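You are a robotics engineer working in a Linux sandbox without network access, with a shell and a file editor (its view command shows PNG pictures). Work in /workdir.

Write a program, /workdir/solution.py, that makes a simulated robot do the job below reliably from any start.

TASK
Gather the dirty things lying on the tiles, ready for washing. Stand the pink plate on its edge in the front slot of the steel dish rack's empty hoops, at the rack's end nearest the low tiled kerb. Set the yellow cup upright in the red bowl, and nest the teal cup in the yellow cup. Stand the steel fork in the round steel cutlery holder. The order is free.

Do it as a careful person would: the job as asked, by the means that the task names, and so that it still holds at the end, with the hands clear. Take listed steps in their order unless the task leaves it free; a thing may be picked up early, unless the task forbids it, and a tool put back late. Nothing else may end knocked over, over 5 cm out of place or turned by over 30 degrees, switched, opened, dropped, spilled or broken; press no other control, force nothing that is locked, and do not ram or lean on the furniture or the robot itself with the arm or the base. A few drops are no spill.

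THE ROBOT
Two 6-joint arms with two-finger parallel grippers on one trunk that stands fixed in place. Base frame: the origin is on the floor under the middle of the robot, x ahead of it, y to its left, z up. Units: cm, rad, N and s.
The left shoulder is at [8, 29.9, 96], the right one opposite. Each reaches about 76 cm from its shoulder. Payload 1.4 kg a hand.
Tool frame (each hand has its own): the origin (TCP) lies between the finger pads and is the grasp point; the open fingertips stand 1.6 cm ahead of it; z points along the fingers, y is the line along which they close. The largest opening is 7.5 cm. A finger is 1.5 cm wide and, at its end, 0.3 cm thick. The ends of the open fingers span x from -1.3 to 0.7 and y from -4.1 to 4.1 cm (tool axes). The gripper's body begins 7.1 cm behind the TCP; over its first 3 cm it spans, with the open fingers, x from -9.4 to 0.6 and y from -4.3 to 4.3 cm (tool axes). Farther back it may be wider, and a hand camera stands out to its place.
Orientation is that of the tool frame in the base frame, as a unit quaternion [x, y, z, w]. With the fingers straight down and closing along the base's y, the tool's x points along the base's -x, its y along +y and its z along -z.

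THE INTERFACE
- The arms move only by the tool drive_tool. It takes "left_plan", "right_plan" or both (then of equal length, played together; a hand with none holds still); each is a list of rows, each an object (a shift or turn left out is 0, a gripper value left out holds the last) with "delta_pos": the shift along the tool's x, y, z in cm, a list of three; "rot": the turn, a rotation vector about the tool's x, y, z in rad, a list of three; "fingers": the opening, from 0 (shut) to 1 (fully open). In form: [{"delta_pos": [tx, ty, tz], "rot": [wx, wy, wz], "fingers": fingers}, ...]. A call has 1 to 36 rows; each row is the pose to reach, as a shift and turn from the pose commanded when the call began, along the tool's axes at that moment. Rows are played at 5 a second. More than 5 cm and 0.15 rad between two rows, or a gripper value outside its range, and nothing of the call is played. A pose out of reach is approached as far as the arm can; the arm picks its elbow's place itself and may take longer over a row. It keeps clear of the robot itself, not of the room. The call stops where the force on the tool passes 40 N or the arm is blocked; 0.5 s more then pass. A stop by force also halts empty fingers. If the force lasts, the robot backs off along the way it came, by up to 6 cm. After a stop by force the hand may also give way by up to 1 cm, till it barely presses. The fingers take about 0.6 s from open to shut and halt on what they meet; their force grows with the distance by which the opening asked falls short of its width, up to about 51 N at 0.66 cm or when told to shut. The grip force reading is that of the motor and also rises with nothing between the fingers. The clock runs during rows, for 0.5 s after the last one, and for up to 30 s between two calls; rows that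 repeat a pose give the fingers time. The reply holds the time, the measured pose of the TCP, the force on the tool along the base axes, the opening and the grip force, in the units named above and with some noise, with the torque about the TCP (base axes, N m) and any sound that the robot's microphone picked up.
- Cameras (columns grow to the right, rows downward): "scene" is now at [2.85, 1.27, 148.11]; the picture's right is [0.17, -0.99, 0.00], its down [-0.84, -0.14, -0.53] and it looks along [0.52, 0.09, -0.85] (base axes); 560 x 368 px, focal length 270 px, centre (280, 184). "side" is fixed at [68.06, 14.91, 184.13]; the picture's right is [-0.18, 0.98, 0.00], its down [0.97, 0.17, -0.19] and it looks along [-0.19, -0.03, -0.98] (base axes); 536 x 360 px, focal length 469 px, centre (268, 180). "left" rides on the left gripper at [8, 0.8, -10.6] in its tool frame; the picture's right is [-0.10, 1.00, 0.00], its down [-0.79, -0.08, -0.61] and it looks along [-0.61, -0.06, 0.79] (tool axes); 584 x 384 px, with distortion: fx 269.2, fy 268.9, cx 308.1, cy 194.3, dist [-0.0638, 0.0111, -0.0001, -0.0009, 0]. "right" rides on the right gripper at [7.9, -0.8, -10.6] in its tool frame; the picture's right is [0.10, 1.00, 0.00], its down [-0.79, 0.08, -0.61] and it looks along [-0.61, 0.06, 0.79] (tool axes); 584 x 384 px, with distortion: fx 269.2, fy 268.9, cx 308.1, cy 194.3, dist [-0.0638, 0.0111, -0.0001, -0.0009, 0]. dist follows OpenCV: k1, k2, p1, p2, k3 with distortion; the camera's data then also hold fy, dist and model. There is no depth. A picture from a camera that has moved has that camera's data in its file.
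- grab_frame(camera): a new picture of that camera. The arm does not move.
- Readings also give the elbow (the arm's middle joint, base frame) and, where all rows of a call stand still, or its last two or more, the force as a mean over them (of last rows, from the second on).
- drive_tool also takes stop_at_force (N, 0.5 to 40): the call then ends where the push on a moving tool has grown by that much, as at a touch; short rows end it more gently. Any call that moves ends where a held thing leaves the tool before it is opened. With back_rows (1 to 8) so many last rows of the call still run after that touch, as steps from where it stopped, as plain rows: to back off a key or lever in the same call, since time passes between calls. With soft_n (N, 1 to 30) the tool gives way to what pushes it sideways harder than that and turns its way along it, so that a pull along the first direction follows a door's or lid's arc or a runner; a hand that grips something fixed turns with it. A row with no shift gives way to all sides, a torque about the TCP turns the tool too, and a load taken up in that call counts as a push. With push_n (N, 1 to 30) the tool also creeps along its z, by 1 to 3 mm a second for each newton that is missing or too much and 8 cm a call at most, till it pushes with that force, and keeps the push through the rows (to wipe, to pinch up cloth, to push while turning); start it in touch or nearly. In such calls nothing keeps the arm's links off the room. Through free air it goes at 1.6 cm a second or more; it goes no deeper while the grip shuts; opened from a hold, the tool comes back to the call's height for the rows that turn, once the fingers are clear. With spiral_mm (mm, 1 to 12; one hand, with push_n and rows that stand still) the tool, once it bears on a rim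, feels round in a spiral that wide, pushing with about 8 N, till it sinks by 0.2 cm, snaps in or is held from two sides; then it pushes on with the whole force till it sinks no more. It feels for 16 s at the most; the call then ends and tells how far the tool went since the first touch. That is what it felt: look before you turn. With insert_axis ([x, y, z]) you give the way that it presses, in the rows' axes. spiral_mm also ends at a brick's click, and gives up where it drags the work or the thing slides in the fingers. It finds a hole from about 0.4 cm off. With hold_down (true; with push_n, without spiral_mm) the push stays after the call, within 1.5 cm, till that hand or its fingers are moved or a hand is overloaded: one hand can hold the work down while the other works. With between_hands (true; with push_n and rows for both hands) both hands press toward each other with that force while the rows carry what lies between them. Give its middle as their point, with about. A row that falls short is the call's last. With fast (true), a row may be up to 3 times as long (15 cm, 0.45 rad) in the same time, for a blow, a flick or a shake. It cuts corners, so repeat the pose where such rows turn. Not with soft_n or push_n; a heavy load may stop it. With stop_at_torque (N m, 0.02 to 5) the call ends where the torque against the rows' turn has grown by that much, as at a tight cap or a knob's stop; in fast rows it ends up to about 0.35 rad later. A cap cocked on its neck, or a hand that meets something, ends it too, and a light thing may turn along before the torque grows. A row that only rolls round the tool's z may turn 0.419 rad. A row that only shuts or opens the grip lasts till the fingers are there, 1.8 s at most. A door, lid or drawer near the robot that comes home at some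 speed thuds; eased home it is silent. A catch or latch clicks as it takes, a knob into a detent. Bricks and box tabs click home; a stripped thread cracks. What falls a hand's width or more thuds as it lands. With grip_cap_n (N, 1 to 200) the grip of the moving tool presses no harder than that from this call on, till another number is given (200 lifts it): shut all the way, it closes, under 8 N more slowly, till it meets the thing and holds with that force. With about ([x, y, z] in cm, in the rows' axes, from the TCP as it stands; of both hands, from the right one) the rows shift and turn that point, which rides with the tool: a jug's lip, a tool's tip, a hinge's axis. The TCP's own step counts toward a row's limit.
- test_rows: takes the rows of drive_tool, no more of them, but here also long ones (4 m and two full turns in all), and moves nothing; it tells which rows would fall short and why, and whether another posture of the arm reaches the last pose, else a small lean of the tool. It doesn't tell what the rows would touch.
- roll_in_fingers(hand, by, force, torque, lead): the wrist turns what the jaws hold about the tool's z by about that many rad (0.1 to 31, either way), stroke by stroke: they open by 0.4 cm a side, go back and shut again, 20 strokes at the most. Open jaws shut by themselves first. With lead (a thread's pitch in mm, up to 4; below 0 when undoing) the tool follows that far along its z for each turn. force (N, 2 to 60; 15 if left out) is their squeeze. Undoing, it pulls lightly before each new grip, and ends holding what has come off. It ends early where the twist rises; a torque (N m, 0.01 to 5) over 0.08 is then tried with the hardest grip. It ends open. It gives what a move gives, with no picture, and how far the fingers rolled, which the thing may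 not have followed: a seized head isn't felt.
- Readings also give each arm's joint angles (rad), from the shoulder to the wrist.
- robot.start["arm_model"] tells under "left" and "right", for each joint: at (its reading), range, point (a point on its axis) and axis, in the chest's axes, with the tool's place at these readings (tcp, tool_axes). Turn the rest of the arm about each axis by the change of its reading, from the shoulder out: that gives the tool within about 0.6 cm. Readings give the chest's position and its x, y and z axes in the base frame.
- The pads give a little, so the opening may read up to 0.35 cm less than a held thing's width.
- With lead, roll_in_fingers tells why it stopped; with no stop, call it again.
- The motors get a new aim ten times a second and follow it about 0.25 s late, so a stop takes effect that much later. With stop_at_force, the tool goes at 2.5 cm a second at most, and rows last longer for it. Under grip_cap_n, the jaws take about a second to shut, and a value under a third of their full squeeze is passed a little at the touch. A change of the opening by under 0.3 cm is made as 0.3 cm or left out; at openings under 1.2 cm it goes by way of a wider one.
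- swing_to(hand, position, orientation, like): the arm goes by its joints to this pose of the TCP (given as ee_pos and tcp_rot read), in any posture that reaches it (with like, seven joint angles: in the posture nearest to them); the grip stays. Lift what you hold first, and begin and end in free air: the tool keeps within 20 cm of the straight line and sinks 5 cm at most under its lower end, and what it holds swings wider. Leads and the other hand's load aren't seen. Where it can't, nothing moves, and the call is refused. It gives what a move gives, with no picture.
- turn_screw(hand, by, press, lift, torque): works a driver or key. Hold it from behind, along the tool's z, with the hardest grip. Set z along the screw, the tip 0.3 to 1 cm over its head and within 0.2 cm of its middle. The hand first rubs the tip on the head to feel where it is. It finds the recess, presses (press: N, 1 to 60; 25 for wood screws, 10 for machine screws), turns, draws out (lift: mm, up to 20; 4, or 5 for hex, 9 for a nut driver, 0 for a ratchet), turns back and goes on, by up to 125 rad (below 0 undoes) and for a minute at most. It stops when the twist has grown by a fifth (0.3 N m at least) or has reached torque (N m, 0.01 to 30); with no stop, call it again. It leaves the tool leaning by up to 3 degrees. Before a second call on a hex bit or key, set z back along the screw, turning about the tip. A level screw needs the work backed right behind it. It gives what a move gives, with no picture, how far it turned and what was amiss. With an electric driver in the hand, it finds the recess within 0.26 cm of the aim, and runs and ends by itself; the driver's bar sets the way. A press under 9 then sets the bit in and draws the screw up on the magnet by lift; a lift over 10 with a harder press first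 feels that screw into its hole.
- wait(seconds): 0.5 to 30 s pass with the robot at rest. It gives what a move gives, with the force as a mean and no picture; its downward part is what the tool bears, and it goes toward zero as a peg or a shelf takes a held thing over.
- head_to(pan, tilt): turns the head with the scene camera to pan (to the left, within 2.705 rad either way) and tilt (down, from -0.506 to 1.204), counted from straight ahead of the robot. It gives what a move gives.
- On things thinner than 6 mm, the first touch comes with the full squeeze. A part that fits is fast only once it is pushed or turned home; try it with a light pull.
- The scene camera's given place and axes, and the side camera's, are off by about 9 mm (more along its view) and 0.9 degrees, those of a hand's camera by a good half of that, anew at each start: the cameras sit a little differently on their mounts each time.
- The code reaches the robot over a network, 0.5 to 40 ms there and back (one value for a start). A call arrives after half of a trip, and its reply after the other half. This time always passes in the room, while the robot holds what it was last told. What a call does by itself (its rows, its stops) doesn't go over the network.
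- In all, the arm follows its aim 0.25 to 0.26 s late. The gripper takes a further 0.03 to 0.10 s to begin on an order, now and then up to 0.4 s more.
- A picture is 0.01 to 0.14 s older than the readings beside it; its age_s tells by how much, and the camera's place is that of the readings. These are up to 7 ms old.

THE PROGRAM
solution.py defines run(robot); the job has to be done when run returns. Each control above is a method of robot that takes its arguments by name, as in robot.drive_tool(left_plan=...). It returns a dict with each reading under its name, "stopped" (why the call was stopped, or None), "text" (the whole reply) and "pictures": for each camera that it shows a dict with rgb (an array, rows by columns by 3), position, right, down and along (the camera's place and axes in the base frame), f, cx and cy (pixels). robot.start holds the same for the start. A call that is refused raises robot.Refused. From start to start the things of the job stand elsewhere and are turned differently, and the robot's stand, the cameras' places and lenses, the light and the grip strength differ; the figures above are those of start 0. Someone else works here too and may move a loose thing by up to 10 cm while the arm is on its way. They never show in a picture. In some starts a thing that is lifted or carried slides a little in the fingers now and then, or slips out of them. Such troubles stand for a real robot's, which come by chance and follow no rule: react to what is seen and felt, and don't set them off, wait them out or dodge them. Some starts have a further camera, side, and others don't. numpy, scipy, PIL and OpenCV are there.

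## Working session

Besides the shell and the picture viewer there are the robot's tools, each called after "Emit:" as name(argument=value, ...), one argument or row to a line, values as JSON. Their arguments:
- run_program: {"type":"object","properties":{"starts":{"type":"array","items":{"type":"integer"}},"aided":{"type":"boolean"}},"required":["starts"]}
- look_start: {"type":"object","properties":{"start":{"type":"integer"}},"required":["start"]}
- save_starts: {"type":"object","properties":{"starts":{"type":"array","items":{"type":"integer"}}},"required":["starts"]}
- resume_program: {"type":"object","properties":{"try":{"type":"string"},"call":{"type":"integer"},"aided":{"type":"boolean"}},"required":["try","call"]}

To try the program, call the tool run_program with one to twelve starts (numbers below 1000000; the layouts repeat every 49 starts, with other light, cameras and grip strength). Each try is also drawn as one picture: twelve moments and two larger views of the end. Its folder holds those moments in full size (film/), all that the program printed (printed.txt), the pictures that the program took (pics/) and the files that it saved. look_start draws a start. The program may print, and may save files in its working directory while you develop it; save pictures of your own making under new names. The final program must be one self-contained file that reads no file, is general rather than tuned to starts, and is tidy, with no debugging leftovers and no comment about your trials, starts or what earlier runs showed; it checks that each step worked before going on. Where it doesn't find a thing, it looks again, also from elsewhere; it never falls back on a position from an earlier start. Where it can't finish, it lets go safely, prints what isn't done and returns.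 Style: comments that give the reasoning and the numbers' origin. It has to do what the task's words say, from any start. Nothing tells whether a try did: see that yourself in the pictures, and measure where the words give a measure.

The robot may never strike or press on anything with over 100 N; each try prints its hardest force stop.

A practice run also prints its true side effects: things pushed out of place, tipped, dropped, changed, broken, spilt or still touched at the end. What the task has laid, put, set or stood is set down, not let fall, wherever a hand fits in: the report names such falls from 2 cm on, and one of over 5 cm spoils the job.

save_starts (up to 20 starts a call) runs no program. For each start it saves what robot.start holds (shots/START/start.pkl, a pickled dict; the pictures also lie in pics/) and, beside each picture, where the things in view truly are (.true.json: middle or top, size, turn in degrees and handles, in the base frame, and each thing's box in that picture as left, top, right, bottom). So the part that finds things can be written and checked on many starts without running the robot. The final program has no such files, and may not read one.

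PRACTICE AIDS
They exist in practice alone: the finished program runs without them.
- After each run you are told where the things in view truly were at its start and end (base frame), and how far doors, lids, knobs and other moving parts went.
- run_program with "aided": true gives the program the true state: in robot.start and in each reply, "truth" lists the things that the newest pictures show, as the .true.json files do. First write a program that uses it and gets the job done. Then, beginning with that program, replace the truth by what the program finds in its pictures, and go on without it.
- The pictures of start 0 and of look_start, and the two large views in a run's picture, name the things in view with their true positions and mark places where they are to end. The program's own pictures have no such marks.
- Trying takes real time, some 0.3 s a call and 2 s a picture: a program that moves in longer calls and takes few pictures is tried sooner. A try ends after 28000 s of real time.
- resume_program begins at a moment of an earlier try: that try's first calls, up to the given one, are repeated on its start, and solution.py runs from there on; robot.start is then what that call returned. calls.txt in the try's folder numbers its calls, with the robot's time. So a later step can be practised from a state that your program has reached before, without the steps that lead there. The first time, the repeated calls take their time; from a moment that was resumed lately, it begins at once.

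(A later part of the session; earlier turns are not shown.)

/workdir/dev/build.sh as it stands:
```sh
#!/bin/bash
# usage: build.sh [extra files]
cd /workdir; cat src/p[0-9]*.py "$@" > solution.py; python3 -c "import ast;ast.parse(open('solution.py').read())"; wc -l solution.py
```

```bash
cd /workdir; cat src/p7_steps.py
```

```text
# --------------------------------------------------------------------------------------------
# Grips, and the ways into the things' places
# --------------------------------------------------------------------------------------------
# Squeeze in N: half of the full one for thin things, less around a hollow cup that would give,
# and no cap for the plate, which is held far from its middle.
PINCH, CLASP, FULL_SQUEEZE = 25, 12, 200
OVER_HOLDER = HOLDER_TOP - HOLDER_FLOOR + 2.9  # raised by this, the fork clears the holder's rim


class Grip:
    """Tool poses in a thing's frame: to look at it from, to start the last bit from, to hold it."""

    def __init__(self, hover, near, hold, opening, force, widths, held=None, cost=0.0, rise=5.0):
        self.hover, self.near, self.hold = hover, near, hold
        self.opening, self.force = opening, force
        self.widths = widths                   # the least and the largest opening of a good hold
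        self.held = inverse(hold) if held is None else held      # the thing's pose in the shut hand
        self.cost = cost                       # added to the effort of a less secure grip
        self.rise = rise                       # how far the thing is first lifted straight up


def cup_grip(azimuth, sense, pitch, lean=0.0):
    """A pinch of the wall's top 2.4 cm; the cup is too wide to be taken from outside.

    A hand that leans outward gets at a cup under something. It bites deeper and leans about the
    bite's middle, so that both fingers touch together and tip the cup up instead of shoving it.
    """
    bite = 2.4 + 2.5 * lean
    wall, hand = turn(2, azimuth) @ shift(3.5, 0, 8 - bite / 2), pointing(sense * math.pi / 2, pitch)
    hover, near, hold = (wall @ turn(1, lean) @ shift(z=up + 1.6 - bite / 2) @ hand
                         for up in (5.5 + lean, 3.2 + lean, 0))
    held = inverse(wall @ shift(z=1.6 - bite / 2) @ hand)
    return Grip(hover, near, hold, 4 + 2 * lean, PINCH, (0.15, 1.1 + lean), held, 2 * lean, 5 - 5 * lean)


def cup_clasp(azimuth, slant, facing):
    """Around a fallen cup 2.2 cm from its foot, where it is 6 cm wide.

    The hand slants toward the foot, and with facing above 0 its camera is on the mouth's side.
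    """
    hold = (shift(z=2.2) @ turn(2, azimuth) @ turn(1, -math.pi / 2 - slant)
            @ pointing(0, 0, math.pi if facing > 0 else 0))
    return Grip(hold @ shift(z=-8), hold @ shift(z=-5), hold, FULL_GAP, CLASP, (4.8, 7.0))


def plate_grip(azimuth, roll):
    """A bite along the wall, which slopes by 27 degrees. Only one 4 cm deep keeps the plate's angle."""
    rim = shift(10.7, 0, 3.2) @ pointing(math.pi, (90 - 27) * DEG) @ shift(x=-0.3) @ turn(2, roll) @ shift(z=-1.6)
    poses = shift(z=2.5) @ rim @ shift(z=-3), rim @ shift(z=-1.2), rim @ shift(z=4)
    held = inverse(poses[2])                   # in hand, the plate's x points to the bite
    return Grip(*turn(2, azimuth) @ poses, 3.0, FULL_SQUEEZE, (0.5, 1.5), held)


def fork_spread(tool):
    """How wide the part of the fork is that comes between the fingers, which are 47 degree wedges."""
    x, y, z = carry(inverse(tool), FORK_POINTS).T
    return 2 * np.abs(y[(x < 1) & (z < 2.7 + 1.07 * x)]).max()


def fork_grip(rest, x, facing, tilt, skew=0.0):
    """A pinch at x along a fork that rests this way, the camera toward the tines or away (facing).

    Both fingertips touch the tiles, since the flat handle rolls out of a pinch that leans sideways.
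    Fingers that come down askew turn the fork straight as they shut.
    """
    back, spine, ahead = carry(rest, fork_points(x + np.array([-0.7, 0, 0.7])))
    station = (inverse(rest) @ shift(*spine[:2], 0.2)
               @ turn(2, math.atan2(*(ahead - back)[1::-1]) + (0 if facing > 0 else math.pi)))
    hand = pointing(0, tilt, math.pi) @ shift(z=-1.5)
    place = station @ turn(2, skew)
    # The hand camera sees what is less than 6 cm to its side of the fingers.
    unseen = carry(inverse(place @ shift(z=7) @ hand), fork_points(9.0 * facing))[0] - 6
    hover = place @ shift(max(0, unseen) / math.cos(tilt), 0, 7) @ hand
    # It holds best in a deep bite near its centre of gravity, with nothing wider between the fingers.
    edges = carry(rest, fork_points(x, (-1, 1)))
    bite, wider = edges[:, 2].max(), fork_spread(station @ hand) - abs(edges[1, 1] - edges[0, 1])
    opening = fork_spread(place @ hand) + 2.2
    cost = (1.1 / min(bite, 1.1)) ** 2 - 1 + (x / 8) ** 2 + max(0, wider) + (skew / 0.7) ** 2
    return Grip(hover, place @ shift(z=2.6) @ hand, place @ hand, opening, PINCH, (0.12, 2.9),
                inverse(station @ hand), cost if bite > 0.5 and opening <= FULL_GAP else math.inf)


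def slot_way(lean, spin):
    """The plate's poses from above the hoops down to the rails, a good cm clear of both hoops.

    The piled dishes lean to within 6 mm of its place and slump when pushed, so it comes down a
    little to the other side and lets the rails centre it.
    """
    x = 0.5 + 0.06 * (lean / DEG - 35)
    return [shift(y=0.7) @ in_slot(x - 0.26 * up, lean, up, spin) for up in (11.5, 7, 2.5, 0)]


def in_holder(held, end, azimuth, lean):
    """The tool in the holder's frame, with that end of the fork (1: tines) on the floor.

    The fork leans away from the hand, about 2.5 cm from the wall at its foot and at the rim.
    """
    foot, neck = carry(held, fork_points(np.array([9.7, -1.5]) * end))
    pitch = math.atan2(*(foot - neck)[::2]) - lean
    return (turn(2, azimuth) @ shift(-2.2, 0, HOLDER_FLOOR - TILES) @ pointing(0, pitch) @ shift(*-foot))


# --------------------------------------------------------------------------------------------
# The job
# --------------------------------------------------------------------------------------------
# An effort is 0.6 with ample room and reach, and 3 with half a cm of room. Taking and placing
# together may cost this much before a thing is rather brought to a better spot first:
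AWKWARD = 4.5


def least(options):
    """The option, a tuple that begins with its effort, that takes the least."""
    return min(options, key=lambda option: option[0], default=(math.inf,))


def easiest(options, thing):
    effort, *best = least(options)
    if effort == math.inf:
        raise Trouble(f"no arm can take the {thing.name} and bring it to its place")
    return best


class Job(Workplace):
    def __init__(self, robot):
        super().__init__(robot)
        self.tried = []                        # (arm, tool pose) of each grip that was begun
        self.origin = None                     # the tool's pose where the thing in hand was taken

    # ---- choosing ----

    def effort(self, arm, poses, obstacles, gap):
        """Grows as poses come close to the arm's limits or to obstacles; infinite beyond them."""
        postures = list(itertools.takewhile(lambda q: slack(q) > LEAST_SLACK, map(arm.posture, poses)))
        if len(postures) < len(poses):
            return math.inf
        reach = min(map(slack, postures)) - LEAST_SLACK
        room = min(arm.clearance(q, obstacles, gap, working=True) for q in postures)
        return 0.1 / min(reach, 0.5) + 1.5 / min(room, 4) if room > 0.3 else math.inf

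    def taking(self, arm, pose, grip, obstacles):
        """The effort of a grip on a thing at this pose; one like a grip that went wrong counts for more."""
        hold = pose @ grip.hold
        if slack(arm.posture(hold)) <= LEAST_SLACK:
            return math.inf
        again = sum(other is arm and np.all(np.less(apart(old, hold), (4, 0.6))) for other, old in self.tried)
        poses = [pose @ grip.hover, pose @ grip.near, hold, shift(z=grip.rise) @ hold]
        return self.effort(arm, poses, obstacles, grip.opening) + grip.cost + 0.4 * again + 2 * arm.boxed_in

    def laying(self, arm, down, obstacles, gap):
        """The effort of coming down to a tool pose and drawing back from it."""
        return self.effort(arm, [down, shift(z=4) @ down, down @ shift(z=-6)], obstacles, gap)

    def room_around(self, thing, pose):
        """How far each part of a thing at this pose stays from other things and from the counter's edge."""
        spheres = carry_spheres(pose, thing.spheres)
        boxes, cylinders, others = self.obstacles(self.arms[0], (thing,))
        return np.hstack([spheres[:, :1] - COUNTER_EDGE - 1, box_gaps(spheres, boxes[1:]),
                          cylinder_gaps(spheres, cylinders), sphere_gaps(spheres, others)]).min(1)

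    def has_room(self, thing, pose):
        return self.room_around(thing, pose).min() > 2

    def can_slide(self, thing, poses):
        """Whether a thing passes through these poses without coming up against anything."""
        needed = np.minimum(self.room_around(thing, thing.pose) - 0.4, 0.6)
        return all(np.all(self.room_around(thing, pose) > needed) for pose in poses)

    def strokes(self, thing, tips):
        """Efforts of drawing the tips of shut fingers through these points, with each arm and slant."""
        for arm in self.arms:
            obstacles = self.obstacles(arm, (thing,))
            for heading, (pitch, roll) in itertools.product(range(0, 360, 20), ((0, 0), (15, 0), (25, 90), (25, -90))):
                way = [shift(*tip) @ pointing(heading * DEG, pitch * DEG, roll * DEG) @ shift(z=-1.6) for tip in tips]
                poses = [way[0] @ shift(z=-7), *way, way[-1] @ shift(z=-6)]
                yield self.effort(arm, poses, obstacles, 0) + pitch / 50, arm, poses

    # ---- taking and letting go ----

    def refit(self, view, thing):
        """Places a thing as the hand camera sees it, so that what is left of the arm's error cancels."""
        if thing is self.fork:
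            pose, score = fit_fork(view, thing.pose, way_up(thing.pose))
            seen = score > 0.27
        else:
            pose, share = fit_outline([view], thing, thing.pose, np.array([1.5, 1.5, 0.4, 0, 0, 0.2]))
            seen = share > 0.25
        if not seen or np.any(np.greater(apart(pose, thing.pose), (2.5, 0.3))):
            raise Trouble(f"the {thing.name} is not where it was")
        thing.pose = pose

    def reach_for(self, arm, thing, grip):
        self.tried.append((arm, thing.pose @ grip.hold))
        arm.travel(arm.posture(thing.pose @ grip.hover), gap=grip.opening)
        self.refit(arm.look(), thing)
        arm.glide(thing.pose @ grip.near, within=0.25)

    def close(self, arm, grip):
        arm.fingers(0, grip_cap_n=grip.force)
        return grip.widths[0] < arm.gap < grip.widths[1]

    def lift(self, arm, thing, grip):
        self.origin = arm.tool()
        arm.thing, arm.held = thing, grip.held
        arm.glide(shift(z=grip.rise) @ self.origin)
        self.check_hand(arm)

    def check_hand(self, arm):
        if not arm.gripping:
            raise Trouble(f"the {arm.thing.name} has slipped from the fingers")

    def look_in_hand(self, arm):
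        """Measures how the round thing in hand sits now; it may have slid."""
        self.check_hand(arm)
        view = arm.look()
        pose = arm.tool() @ arm.held
        for _ in range(4):                     # each fit stays near its start, so a long slide takes several
            pose, share = fit_outline([view], arm.thing, pose, LOOSE / 2)
        if share < 0.3:
            raise Trouble(f"the {arm.thing.name} does not sit in the fingers as it should")
        arm.held = inverse(arm.tool()) @ pose
        return view

    def let_go(self, arm, opening):
        if arm.thing:
            arm.thing.pose = arm.tool() @ arm.held
            self.fork_may_stand |= arm.thing is self.fork
        arm.fingers(opening)
        arm.thing = None

    def lay_down(self, arm, down, opening):
        arm.travel(arm.posture(shift(z=4) @ down))
        arm.lower(down)
        self.let_go(arm, opening)
        arm.back_out()

    def slide(self, thing, ways):
        """Pushes a thing over the tiles in the best of these ways: (effort left, new pose, fingertips' points)."""
        best = least((later + effort, arm, poses, goal) for later, goal, tips in sorted(ways, key=lambda w: w[0])[:16]
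                     for effort, arm, poses in self.strokes(thing, tips))
        if best[0] == math.inf:
            return False
        arm, (hover, *stroke), goal = easiest([best], thing)
        self.calibrate(arm, stroke[:1])
        arm.travel(arm.posture(hover), gap=0)
        for left in (3.5, 1.5):
            view = arm.look()
            if thing is self.plate:            # a stroke that misses the fork does no harm
                self.refit(view, thing)
            arm.glide(stroke[0] @ shift(z=-left), within=0.3)
        for pose in stroke:
            arm.glide(pose, step=0.8)
        thing.pose = goal
        return True

    def recover(self):
        """After trouble: sets what is still in hand down where it was taken, and gets the fingers clear."""
        for arm in self.arms:
            for _ in range(3):
                try:
                    opening = min(FULL_GAP, arm.gap + 2.5)
                    if arm.thing and arm.gripping:
                        if slack(arm.posture(shift(z=5) @ arm.tool())) > 0.05:
                            arm.glide(shift(z=5) @ arm.tool(), within=1.5)
                        self.lay_down(arm, self.origin, opening)
                    elif arm.thing or arm.gap < 2.5 or arm.gripping:
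                        self.let_go(arm, opening)
                    if arm.clearance(arm.q, self.obstacles(arm)) < 2.5:
                        arm.back_out()
                    break
                except Trouble as trouble:
                    print(f"clearing up: {trouble}")

    # ---- the steps ----

    def cup_options(self, cup, pose, puts):
        """Efforts of pinching the cup at this pose and setting it in, with the container's options given."""
        obstacles = {arm: self.obstacles(arm, (cup,), hollow=self.dishes) for arm in self.arms}
        for effort, arm, grips, put in puts:
            for grip in grips:
                yield effort + self.taking(arm, pose, grip, obstacles[arm]), arm, grip, put

    def cup_spots(self, cup, puts, limit, obstacles):
        """Poses in which a cup can be left on the tiles, each with the effort that then remains.

        Let go at a tilt of under 33 degrees, it rights itself; from more it settles on its side.
        """
        raising = [cup_clasp(0, -50 * DEG, 1)] + [cup_grip(math.pi, sense, 20 * DEG) for sense in (1, -1)]
        for spot in [carry(cup.pose, cup.middle)[:2], *itertools.product(range(-50, -25, 6), range(-36, 19, 6))]:
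            standing = on_tiles(cup, spot, 0, 0)
            later = least(self.cup_options(cup, standing, puts))[0] if self.has_room(cup, standing) else math.inf
            for tilt, yaw in itertools.product((0, 15, 80, 110), range(0, 360, 45)):
                pose = on_tiles(cup, spot, yaw * DEG, tilt * DEG)
                if later < limit and self.has_room(cup, pose):
                    rest = settled(cup, pose)
< truncated lines 297-344 >
...ls.product(self.arms, (1, -1), pitches):
            obstacles = self.obstacles(arm, (cup, self.yellow), hollow=(self.bowl,))
            grips = [cup_grip(a * DEG, sense, pitch * DEG) for a in range(0, 360, 15)]
            effort, put = least((self.effort(arm, [seat @ grip.hold, shift(z=above) @ seat @ grip.hold,
                                                   seat @ grip.hold @ shift(z=-6)], obstacles, 3), grip)
                                for grip in grips)
            if effort < math.inf:
                puts.append((effort + abs(pitch - 20) / 50, arm, grips, put))
        best = least(self.cup_options(cup, cup.pose, puts))
        if best[0] > AWKWARD and self.move_cup(cup, puts, best[0] - 1.5):
            return
        arm, grip, put = easiest([best], cup)
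        spin = put.hold @ inverse(grip.hold)

        self.calibrate(arm, [cup.pose @ grip.hold, seat @ put.hold])
        self.take_cup(arm, cup, grip)

        arm.travel(arm.posture(shift(z=above) @ seat @ put.hold))
        self.refit(self.look_in_hand(arm), container)
        axis = container.pose[:3, 2]
        seat = twist(np.r_[container.pose[:3, 3] + axis * rise, np.cross(UP, axis)])
        goal = seat @ spin @ inverse(arm.held)
        arm.glide(shift(z=1.5 if container is self.bowl else 4.3) @ goal, within=0.2)
        if arm.lower(goal) > 1.5:
            raise Trouble(f"the {cup.name} does not go down into the {container.name}")
        self.let_go(arm, 2.5)
        arm.back_out()

    def set_yellow(self):
        self.set_cup(self.yellow, self.bowl, YELLOW_SEAT - TILES)

    def nest_teal(self):
        self.set_cup(self.teal, self.yellow, TEAL_SEAT - YELLOW_SEAT)

    def push_poses(self, arm, tool, spin):
        """The lean (degrees) up to which the lower fingertip can push the released plate, and the tool's poses.

        Its weight is 2 cm behind its rim, so from less than 15 degrees it goes on by itself.
        """
        tip = np.array([0, -math.copysign(2.25, tool[2, 1]), 1.6])
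        for lean, pitch in itertools.product((3, 7, 11), range(0, 41, 5)):   # a flatter hand reaches farther
            start, end = carry(tool, tip), carry(in_slot(-0.5, lean * DEG, 0, spin), (8.3, 0, 2.7))
            poses = [shift(*start + (end - start) * k + UP * math.sin(k * math.pi))
                     @ turn(1, -pitch * DEG * k) @ shift(*-start) @ tool for k in (0.25, 0.5, 0.75, 1)]
            if min(slack(arm.posture(pose)) for pose in poses) > LEAST_SLACK + 0.02:
                return lean, poses
        return math.inf, []

    def slot_options(self, arm, held):
        """Efforts of standing the plate in the slot with each lean and spin."""
        obstacles = self.obstacles(arm, (self.plate,))
        for lean, spin in itertools.product((35, 40, 45), range(-40, 41, 10)):
            poses = [pose @ inverse(held) for pose in slot_way(lean * DEG, spin * DEG)]
            effort = self.effort(arm, poses, obstacles, 4.5)
            if effort < math.inf:
                lean_left, _ = self.push_poses(arm, poses[-1], spin * DEG)
                yield effort + (lean - 35) / 10 + abs(spin) / 60 + (lean_left - 3) / 2, lean * DEG, spin * DEG

    def plate_options(self, pose, slots):
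        """Efforts of taking the plate at this pose and racking it, with the slot's options given."""
        for effort, arm, roll, lean, spin in slots:
            obstacles = self.obstacles(arm, (self.plate,))
            for azimuth in range(0, 360, 10):
                grip = plate_grip(azimuth * DEG, roll)
                yield effort + self.taking(arm, pose, grip, obstacles), arm, grip, lean, spin

    def draw_plate(self, slots, limit):
        """Draws a hemmed-in plate by its inner wall to where it takes less effort than the limit."""
        plate, ways = self.plate, []
        middle = np.array([*plate.pose[:2, 3], TILES + 1])
        for spot in itertools.product(range(-44, -23, 2), range(-18, 11, 4)):
            move = (*spot, TILES + 1) - middle
            goal, length = shift(*move) @ plate.pose, np.linalg.norm(move)
            if length > 4 and self.can_slide(plate, between(plate.pose, goal, 8)):
                room = np.clip(self.room_around(plate, goal).min(), 0.5, 3)
                later = least(self.plate_options(goal, slots))[0] + length / 25 + 2 / room
                if later < limit:
                    # The tips meet the wall 6 cm from the middle; there it is too low to tip the plate.
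                    ways.append((later, goal, [middle, middle + move + 6 * unit(move)]))
        return self.slide(plate, ways)

    def rack_plate(self):
        """The rack is too far for a hand from above, so the plate goes in leaning and is then tipped up."""
        plate, slots = self.plate, []
        for arm, roll in itertools.product(self.arms, (math.pi / 2, -math.pi / 2)):
            effort, *how = least(self.slot_options(arm, plate_grip(0, roll).held))
            if effort < math.inf:
                slots.append((effort, arm, roll, *how))
        best = least(self.plate_options(plate.pose, slots))
        if best[0] > AWKWARD and self.draw_plate(slots, best[0] - 1.5):
            return
        arm, grip, lean, spin = easiest([best], plate)

        self.calibrate(arm, [plate.pose @ grip.hold, slot_way(lean, spin)[-1] @ inverse(grip.held)])
        self.reach_for(arm, plate, grip)
        lean, spin = easiest(self.slot_options(arm, grip.held), plate)       # the reach is known better now
        for deeper in (0, 0.5, 1.0):
            arm.glide(plate.pose @ grip.hold @ shift(z=deeper), step=0.8)
            if self.close(arm, grip):
                break
            arm.fingers(grip.opening)
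        else:
            raise Trouble("the fingers get no firm bite on the plate")
        self.lift(arm, plate, grip)
        arm.travel(arm.posture(slot_way(lean, spin)[0] @ inverse(arm.held)))
        rest, spin = self.thread_plate(arm)
        arm.fingers(2.0)
        self.let_go(arm, 4.5)
        self.tip_up(arm, rest, spin)

    def thread_plate(self, arm):
        """Lowers the plate between the hoops; if it slides in the fingers or catches, it starts afresh."""
        for _ in range(3):
            self.look_in_hand(arm)
            lean, spin = easiest(self.slot_options(arm, arm.held), self.plate)
            *way, rest = [pose @ inverse(arm.held) for pose in slot_way(lean, spin)]
            bite = arm.gap
            for pose in way:
                arm.glide(pose, step=0.8, within=0.35)
                if abs(arm.gap - bite) > 0.07 or apart(arm.tool(), pose)[0] > 0.7:
                    break
            else:
                if arm.lower(rest) < 1.5:
                    return rest, spin
            self.check_hand(arm)
            arm.glide(way[0], step=0.8, within=0.7)
        raise Trouble("the plate does not go down between the hoops")

    def tip_up(self, arm, rest, spin):
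        plate = self.plate
        _, poses = least(self.push_poses(arm, tool, spin) for tool in (arm.tool(), rest))
        for pose in poses:
            arm.glide(pose, step=0.6)
        arm.glide(poses[-1])
        plate.pose = in_slot(-0.5, 0)
        arm.back_out()

    def holder_options(self, arm, held, end):
        """Efforts of standing the fork in the holder from each direction and with each lean."""
        obstacles = self.obstacles(arm, (self.fork,), hollow=(self.holder,))
        for azimuth, lean in itertools.product(range(0, 360, 20), (20, 10)):
            inside = in_holder(held, end, azimuth * DEG, lean * DEG)
            down = self.holder.pose @ inside
            effort = self.effort(arm, [down, shift(z=OVER_HOLDER) @ down, down @ shift(z=-6)], obstacles, 2.5)
            yield effort + (20 - lean) / 40, inside

    def fork_options(self, pose, stands):
        """Efforts of taking the fork at this pose and standing it, with the holder's options given."""
        obstacles = {arm: self.obstacles(arm, (self.fork,)) for arm in self.arms}
        for effort, arm, grip, inside in stands:
            yield effort + self.taking(arm, pose, grip, obstacles[arm]), arm, grip, inside

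    def take_fork(self, arm, grip):
        self.reach_for(arm, self.fork, grip)
        if arm.lower(self.fork.pose @ grip.hold, press=0.6) > 0.9:
            raise Trouble("the fingertips do not get down to the tiles")
        if not self.close(arm, grip):
            raise Trouble("the fingers missed the fork")
        self.lift(arm, self.fork, grip)

    def sweep_fork(self, limit):
        """Swings a hemmed-in fork to where taking it is less effort than the limit, or toward the open tiles.

        It rests on the end of its handle and the back of its head; pushed near one, it turns about the other.
        """
        fork, rest, ways = self.fork, way_up(self.fork.pose), []
        obstacles = {arm: self.obstacles(arm, (fork,)) for arm in self.arms}
        grips = [fork_grip(rest, x, facing, tilt * DEG)
                 for x in (0.5, 4.5) for facing in (1, -1) for tilt in range(-30, 31, 15)]
        for (pivot, stations), side, angle in itertools.product(
                ((-9, (2.5, 8)), (5, (-3,))), (1, -1), (20, 40, 60, 80)):
            poses = [level(fork.pose) @ shift(pivot) @ turn(2, part * side * angle * DEG) @ shift(-pivot) @ rest
                     for part in np.linspace(0, 1, 5)]
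            if self.can_slide(fork, poses):
                later = min(12, *(self.taking(arm, poses[-1], grip, obstacles[arm])
                                  for arm in self.arms for grip in grips))
                far = np.linalg.norm(poses[-1][:3, 3] - WORK_MIDDLE)
                for x in stations if later < limit else ():
                    y, onward = carry(rest, fork_points(x))[1], side * np.sign(x - pivot)
                    tips = [carry(level(pose), (x, y - onward * behind, 0.1))
                            for pose, behind in zip(poses, (3.0, 1.3, 1.3, 1.3, 1.3))]
                    ways.append((later + far / 10 + (x / 8) ** 2, poses[-1], tips))
        return self.slide(fork, ways)

    def move_fork(self, rest, stands, limit):
        """Takes an awkwardly lying fork anyhow, and lays it where it takes less effort than the limit."""
        fork, takes, spots = self.fork, [], []
        for arm in self.arms:
            obstacles = self.obstacles(arm, (fork,))
            for x, facing, tilt, skew in itertools.product(
                    (-4.5, -2, 0.5, 2, 4.5, 7.5), (1, -1), range(-45, 31, 15), (0, -25, 25, -45, 45)):
                grip = fork_grip(rest, x, facing, tilt * DEG, skew * DEG)
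                takes.append((self.taking(arm, fork.pose, grip, obstacles), arm, grip))
        if least(takes)[0] > 4 and self.sweep_fork(least(takes)[0] - 1):
            return True
        for x, y, yaw in itertools.product((-44, -36, -28), (-22, -12, -2), range(0, 360, 30)):
            spot = shift(x, y, TILES) @ turn(2, yaw * DEG) @ rest
            if self.has_room(fork, spot):
                spots.append((least(self.fork_options(spot, stands[:8]))[0], spot))
        options = []
        for effort, arm, grip in sorted(takes, key=lambda take: take[0])[:25]:
            obstacles = self.obstacles(arm, (fork,))
            for later, spot in spots:
                if later < limit and effort < math.inf:
                    down = spot @ inverse(grip.held)
                    laying = self.laying(arm, down, obstacles, 3.2)
                    options.append((effort + laying + later + apart(spot, fork.pose)[0] / 40, arm, grip, down))
        if least(options)[0] == math.inf:
            return False
        arm, grip, down = easiest(options, fork)
        self.calibrate(arm, [fork.pose @ grip.hold])
        self.take_fork(arm, grip)
        self.lay_down(arm, down, arm.gap + 2.2)
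        return True

    def stand_fork(self):
        """The end on the camera's side goes down: the tines, unless it lies face down and is taken by them."""
        fork, stands = self.fork, []
        rest = way_up(fork.pose)
        end, stations = (1, (0.5, -1.5, -3.5)) if rest[2, 2] > -0.7 else (-1, (3.5, 5))
        for arm, x, tilt in itertools.product(self.arms, stations, range(-20, 31, 10)):
            grip = fork_grip(rest, x, end, tilt * DEG)
            effort, inside = least(self.holder_options(arm, grip.held, end))
            if effort < math.inf:
                stands.append((effort, arm, grip, inside))
        stands.sort(key=lambda stand: stand[0] + stand[2].cost)
        best = least(self.fork_options(fork.pose, stands))
        if best[0] > AWKWARD and self.move_fork(rest, stands, best[0] - 1):
            return
        arm, grip, inside = easiest([best], fork)

        down = self.holder.pose @ inside
        self.calibrate(arm, [fork.pose @ grip.hold, down])
        self.take_fork(arm, grip)
        arm.travel(arm.posture(shift(z=OVER_HOLDER) @ down))
        self.check_hand(arm)
        pose = self.see([self.overview()], self.holder)
        if pose is not None and apart(pose, self.holder.pose)[0] > 1.5:
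            raise Trouble("the cutlery holder is not where it was")
        arm.glide(shift(z=OVER_HOLDER - 1.5) @ down, within=0.5)
        arm.glide(shift(z=2.5) @ down, within=0.5)
        if arm.lower(down) > 3:
            raise Trouble("the fork does not go down into the holder")
        self.let_go(arm, arm.gap + 1.7)
        self.doubtful.add(fork)                # if it has missed, it may lie any way up
        arm.back_out()

    def work(self):
        """Does step after step, and looks afresh after each; returns what is left undone."""
        steps = {self.yellow: (self.set_yellow, self.bowl), self.teal: (self.nest_teal, self.yellow),
                 self.plate: (self.rack_plate, self.plate), self.fork: (self.stand_fork, self.holder)}
        attempts = dict.fromkeys(steps, 0)
        self.find_room()
        for arm in self.arms:
            arm.rise()
        while True:
            self.survey()
            undone = [thing for thing in steps if thing not in self.placed]
            ready = [thing for thing in undone if thing.pose is not None and attempts[thing] < 8
                     and steps[thing][1].pose is not None and steps[thing][1] not in set(undone) - {thing}]
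            if not ready or any(arm.thing for arm in self.arms):
                return [thing.name for thing in undone]
            thing = min(ready, key=lambda thing: attempts[thing] // 3)   # doing the others may make room
            attempts[thing] += 1
            try:
                steps[thing][0]()
            except Trouble as trouble:
                print(f"{thing.name}: {trouble}")
                self.doubtful |= {thing, self.yellow} if thing is self.teal else {thing}
                self.recover()


def run(robot):
    try:
        undone = Job(robot).work()
    except Trouble as trouble:
        undone = [f"the whole job, since {trouble}"]
    print("Not done: " + ", ".join(undone) if undone else "All four things are in their places.")
```

```bash
cd /workdir; dev/build.sh; awk 'length>120{print FILENAME": "FNR}' solution.py; grep -n "way_up" solution.py; grep -n -A14 "^def way_up" solution.py; grep -nE "open\(|pickle|imwrite|truth|save|debug|TODO" solution.py; python3 -m pyflakes solution.py 2>&1 | head; cd dev; OMP_NUM_THREADS=1 timeout 560 python3 t_plan.py 0 2>&1 | tail -45
```

```text
2056 solution.py
638:def way_up(pose):
1324:        last = FORK_RESTS[0] if self.fork.pose is None else way_up(self.fork.pose)
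1619:            pose, score = fit_fork(view, thing.pose, way_up(thing.pose))
1944:        fork, rest, ways = self.fork, way_up(self.fork.pose), []
1997:        rest = way_up(fork.pose)
638:def way_up(pose):
639-    """The one of its rests that a fork at this pose is nearest to."""
640-    return max(FORK_RESTS, key=lambda rest: rest[2, :3] @ pose[2, :3])
641-
642-
643-def slides(xs, ys, yaws):
644-    return np.array([shift(x, y) @ turn(2, yaw) for x, y, yaw in itertools.product(xs, ys, yaws)])
645-
646-
647-def rust(view):
648-    """How much each pixel looks like the brown stain on the tines, from 0 to 1."""
649-    red, green, blue = np.log(view.rgb.astype(np.float32) + 12).transpose(2, 0, 1)
650-    warm, yellow = red - green, green - blue
651-    grey = np.hypot(warm, yellow) < 0.2        # the camera's colour cast shows on grey things
652-    warm, yellow = warm - np.median(warm[grey]), yellow - np.median(yellow[grey])
python3.13: No module named pyflakes
0 yell l 2.2 | teal l 1.2 | slide l 3.7 | rack_plate l 1.9 l35 s10 | move_fork r 5.9 x0 f-1 t27 s21 | stand_fork l 3.6 x-2 f+1 t10 s0 rows 713 looks 13 8s
1 yell r 2.0 | teal l 1.2 | rack_plate l 2.0 l35 s0 | stand_fork r 2.8 x-2 f+1 t10 s0 rows 605 looks 15 6s
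2 yell r 1.6 | teal r 1.1 | rack_plate r 2.3 l40 s0 | stand_fork r 2.7 x-2 f+1 t20 s0 rows 416 looks 9 4s
3 yell l 1.6 | teal l 1.1 | rack_plate l 2.2 l35 s0 | stand_fork r 2.5 x0 f+1 t30 s0 rows 581 looks 18 7s
4 yell r 1.5 | teal r 1.1 | rack_plate l 4.2 l40 s20 | stand_fork r 2.8 x-2 f+1 t10 s0 rows 542 looks 14 6s
5 yell l 2.1 | teal l 1.1 | rack_plate l 2.5 l35 s20 | stand_fork l 3.2 x-2 f+1 t10 s0 rows 502 looks 13 4s
6 yell r 1.8 | teal l 1.1 | slide l 4.1 | rack_plate l 2.3 l35 s10 | stand_fork r 2.8 x-2 f+1 t10 s0 rows 672 looks 14 9s
7 yell r 1.6 | teal r 1.2 | slide l 4.7 | rack_plate l 2.6 l35 s30 | move_fork l 4.7 x1 f+1 t-30 s0 | stand_fork r 3.5 x-2 f+1 t10 s0 rows 763 looks 16 11s
8 yell l 2.1 | teal l 1.1 | rack_plate l 2.7 l40 s0 | stand_fork r 3.2 x-2 f+1 t10 s0 rows 559 looks 14 7s
9 yell l 2.0 | teal l 1.2 | slide l 4.4 | rack_plate l 2.3 l35 s10 | stand_fork r 3.4 x-2 f+1 t10 s0 rows 645 looks 14 7s
10 yell l 2.0 | teal l 1.2 | slide l 3.9 | rack_plate l 2.1 l35 s20 | move_fork l 5.4 x0 f-1 t15 s-0 | stand_fork l 3.2 x-2 f+1 t10 s0 rows 646 looks 10 7s
11 yell l 1.6 | teal l 1.1 | slide l 3.7 | rack_plate l 1.8 l35 s0 | stand_fork r 3.6 x-2 f+1 t10 s0 rows 606 looks 13 8s
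12 yell l 1.9 | teal l 1.1 | slide l 4.0 | rack_plate l 2.1 l35 s10 | move_fork r 6.6 x2 f+1 t-30 s0 | stand_fork l 2.9 x-2 f+1 t10 s0 rows 686 looks 14 8s
13 move_cup l 3.6 | yell l 1.9 | teal r 1.4 | slide l 4.2 | rack_plate l 2.1 l35 s20 | stand_fork r 3.5 x-2 f+1 t20 s0 rows 734 looks 15 9s
14 yell l 1.6 | teal l 1.1 | slide l 3.8 | rack_plate l 2.2 l35 s10 | stand_fork l 3.4 x-2 f+1 t10 s0 rows 598 looks 9 7s
15 yell l 2.1 | teal l 1.1 | rack_plate l 1.8 l35 s0 | move_fork r 4.9 x0 f+1 t-27 s-21 | stand_fork r 2.8 x-2 f+1 t10 s0 rows 646 looks 12 9s
16 yell l 1.5 | teal l 1.1 | slide l 4.4 | rack_plate l 1.7 l35 s0 | stand_fork l 2.7 x-2 f+1 t20 s0 rows 515 looks 10 5s
17 yell l 1.7 | teal l 1.2 | slide l 3.8 | rack_plate l 1.9 l35 s10 | move_fork r 6.6 x0 f-1 t27 s-21 | stand_fork l 4.2 x-4 f+1 t10 s0 rows 730 looks 13 8s
18 yell l 1.6 | teal l 1.2 | slide l 3.5 | rack_plate l 1.8 l35 s10 | move_fork l 5.3 x1 f+1 t-30 s0 | stand_fork l 3.2 x-2 f+1 t10 s0 rows 657 looks 10 8s
19 yell l 2.0 | teal l 1.1 | rack_plate l 2.2 l35 s20 | stand_fork r 2.8 x-2 f+1 t10 s0 rows 592 looks 14 7s
20 yell l 2.7 | teal l 1.2 | rack_plate l 2.5 l35 s30 | stand_fork r 2.6 x0 f+1 t30 s0 rows 612 looks 16 6s
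21 yell l 1.8 | teal l 1.1 | rack_plate l 3.4 l35 s0 | stand_fork l 3.9 x-4 f+1 t0 s0 rows 517 looks 7 4s
22 yell l 1.8 | teal l 1.1 | rack_plate l 2.1 l35 s0 | stand_fork r 2.8 x-2 f+1 t10 s0 rows 528 looks 16 6s
23 yell l 1.9 | teal l 1.1 | rack_plate l 1.7 l35 s0 | stand_fork l 2.9 x-2 f+1 t10 s0 rows 549 looks 8 5s
24 yell l 1.7 | teal l 1.1 | rack_plate l 3.3 l40 s0 | stand_fork r 2.8 x-2 f+1 t10 s0 rows 561 looks 12 5s
25 yell l 1.7 | teal l 1.1 | rack_plate l 2.8 l40 s0 | stand_fork l 2.9 x-2 f+1 t10 s0 rows 564 looks 11 5s
26 yell r 2.4 | teal l 1.2 | slide l 4.1 | rack_plate l 2.3 l35 s20 | stand_fork r 3.7 x-2 f+1 t20 s0 rows 667 looks 16 7s
27 yell r 2.0 | teal r 1.2 | slide l 4.3 | rack_plate l 2.4 l35 s40 | stand_fork r 2.4 x-2 f+1 t20 s0 rows 656 looks 16 8s
28 yell l 2.1 | teal l 1.1 | slide l 4.0 | rack_plate l 2.4 l40 s0 | stand_fork r 2.7 x0 f+1 t30 s0 rows 586 looks 16 7s
29 yell l 1.8 | move_cup l 2.7 | teal l 1.2 | slide l 3.8 | rack_plate l 2.0 l35 s20 | stand_fork r 3.3 x-2 f+1 t20 s0 rows 727 looks 14 12s
30 yell l 1.8 | teal l 1.1 | rack_plate l 2.0 l35 s10 | stand_fork r 2.8 x-2 f+1 t10 s0 rows 586 looks 17 6s
31 yell r 1.7 | teal r 1.1 | rack_plate r 2.3 l40 s-10 | stand_fork r 2.4 x-2 f+1 t20 s0 rows 468 looks 10 5s
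32 yell l 2.1 | teal l 1.1 | slide l 4.3 | rack_plate l 2.2 l40 s0 | stand_fork r 2.4 x-2 f+1 t20 s0 rows 598 looks 13 6s
33 yell l 2.0 | teal l 1.1 | slide l 4.2 | rack_plate l 2.3 l40 s0 | stand_fork r 2.5 x0 f+1 t30 s0 rows 604 looks 15 7s
34 yell r 1.5 | teal r 1.1 | rack_plate r 1.7 l35 s0 | move_fork r 6.8 x0 f-1 t-15 s-0 | stand_fork r 2.9 x-2 f+1 t10 s0 rows 568 looks 15 11s
35 yell l 1.8 | teal l 1.1 | slide l 4.0 | rack_plate l 2.1 l35 s10 | stand_fork r 2.8 x-2 f+1 t10 s0 rows 630 looks 17 9s
36 yell r 1.7 | teal l 1.2 | rack_plate r 2.9 l40 s-30 | move_fork r 5.6 x0 f-1 t0 s25 | stand_fork r 3.1 x-2 f+1 t10 s0 rows 603 looks 14 9s
37 yell l 1.9 | teal r 1.9 | slide l 4.0 | rack_plate l 2.0 l35 s20 | stand_fork r 3.3 x-2 f+1 t20 s0 rows 622 looks 12 6s
38 yell l 1.8 | teal l 1.1 | slide l 4.2 | rack_plate l 1.9 l35 s0 | stand_fork r 3.0 x-2 f+1 t20 s0 rows 613 looks 13 7s
39 yell r 1.7 | teal l 1.2 | rack_plate l 2.2 l35 s10 | slide r 5.0 | move_fork r 5.0 x-2 f-1 t-15 s-0 | stand_fork r 2.9 x-2 f+1 t10 s0 rows 689 looks 17 11s
```

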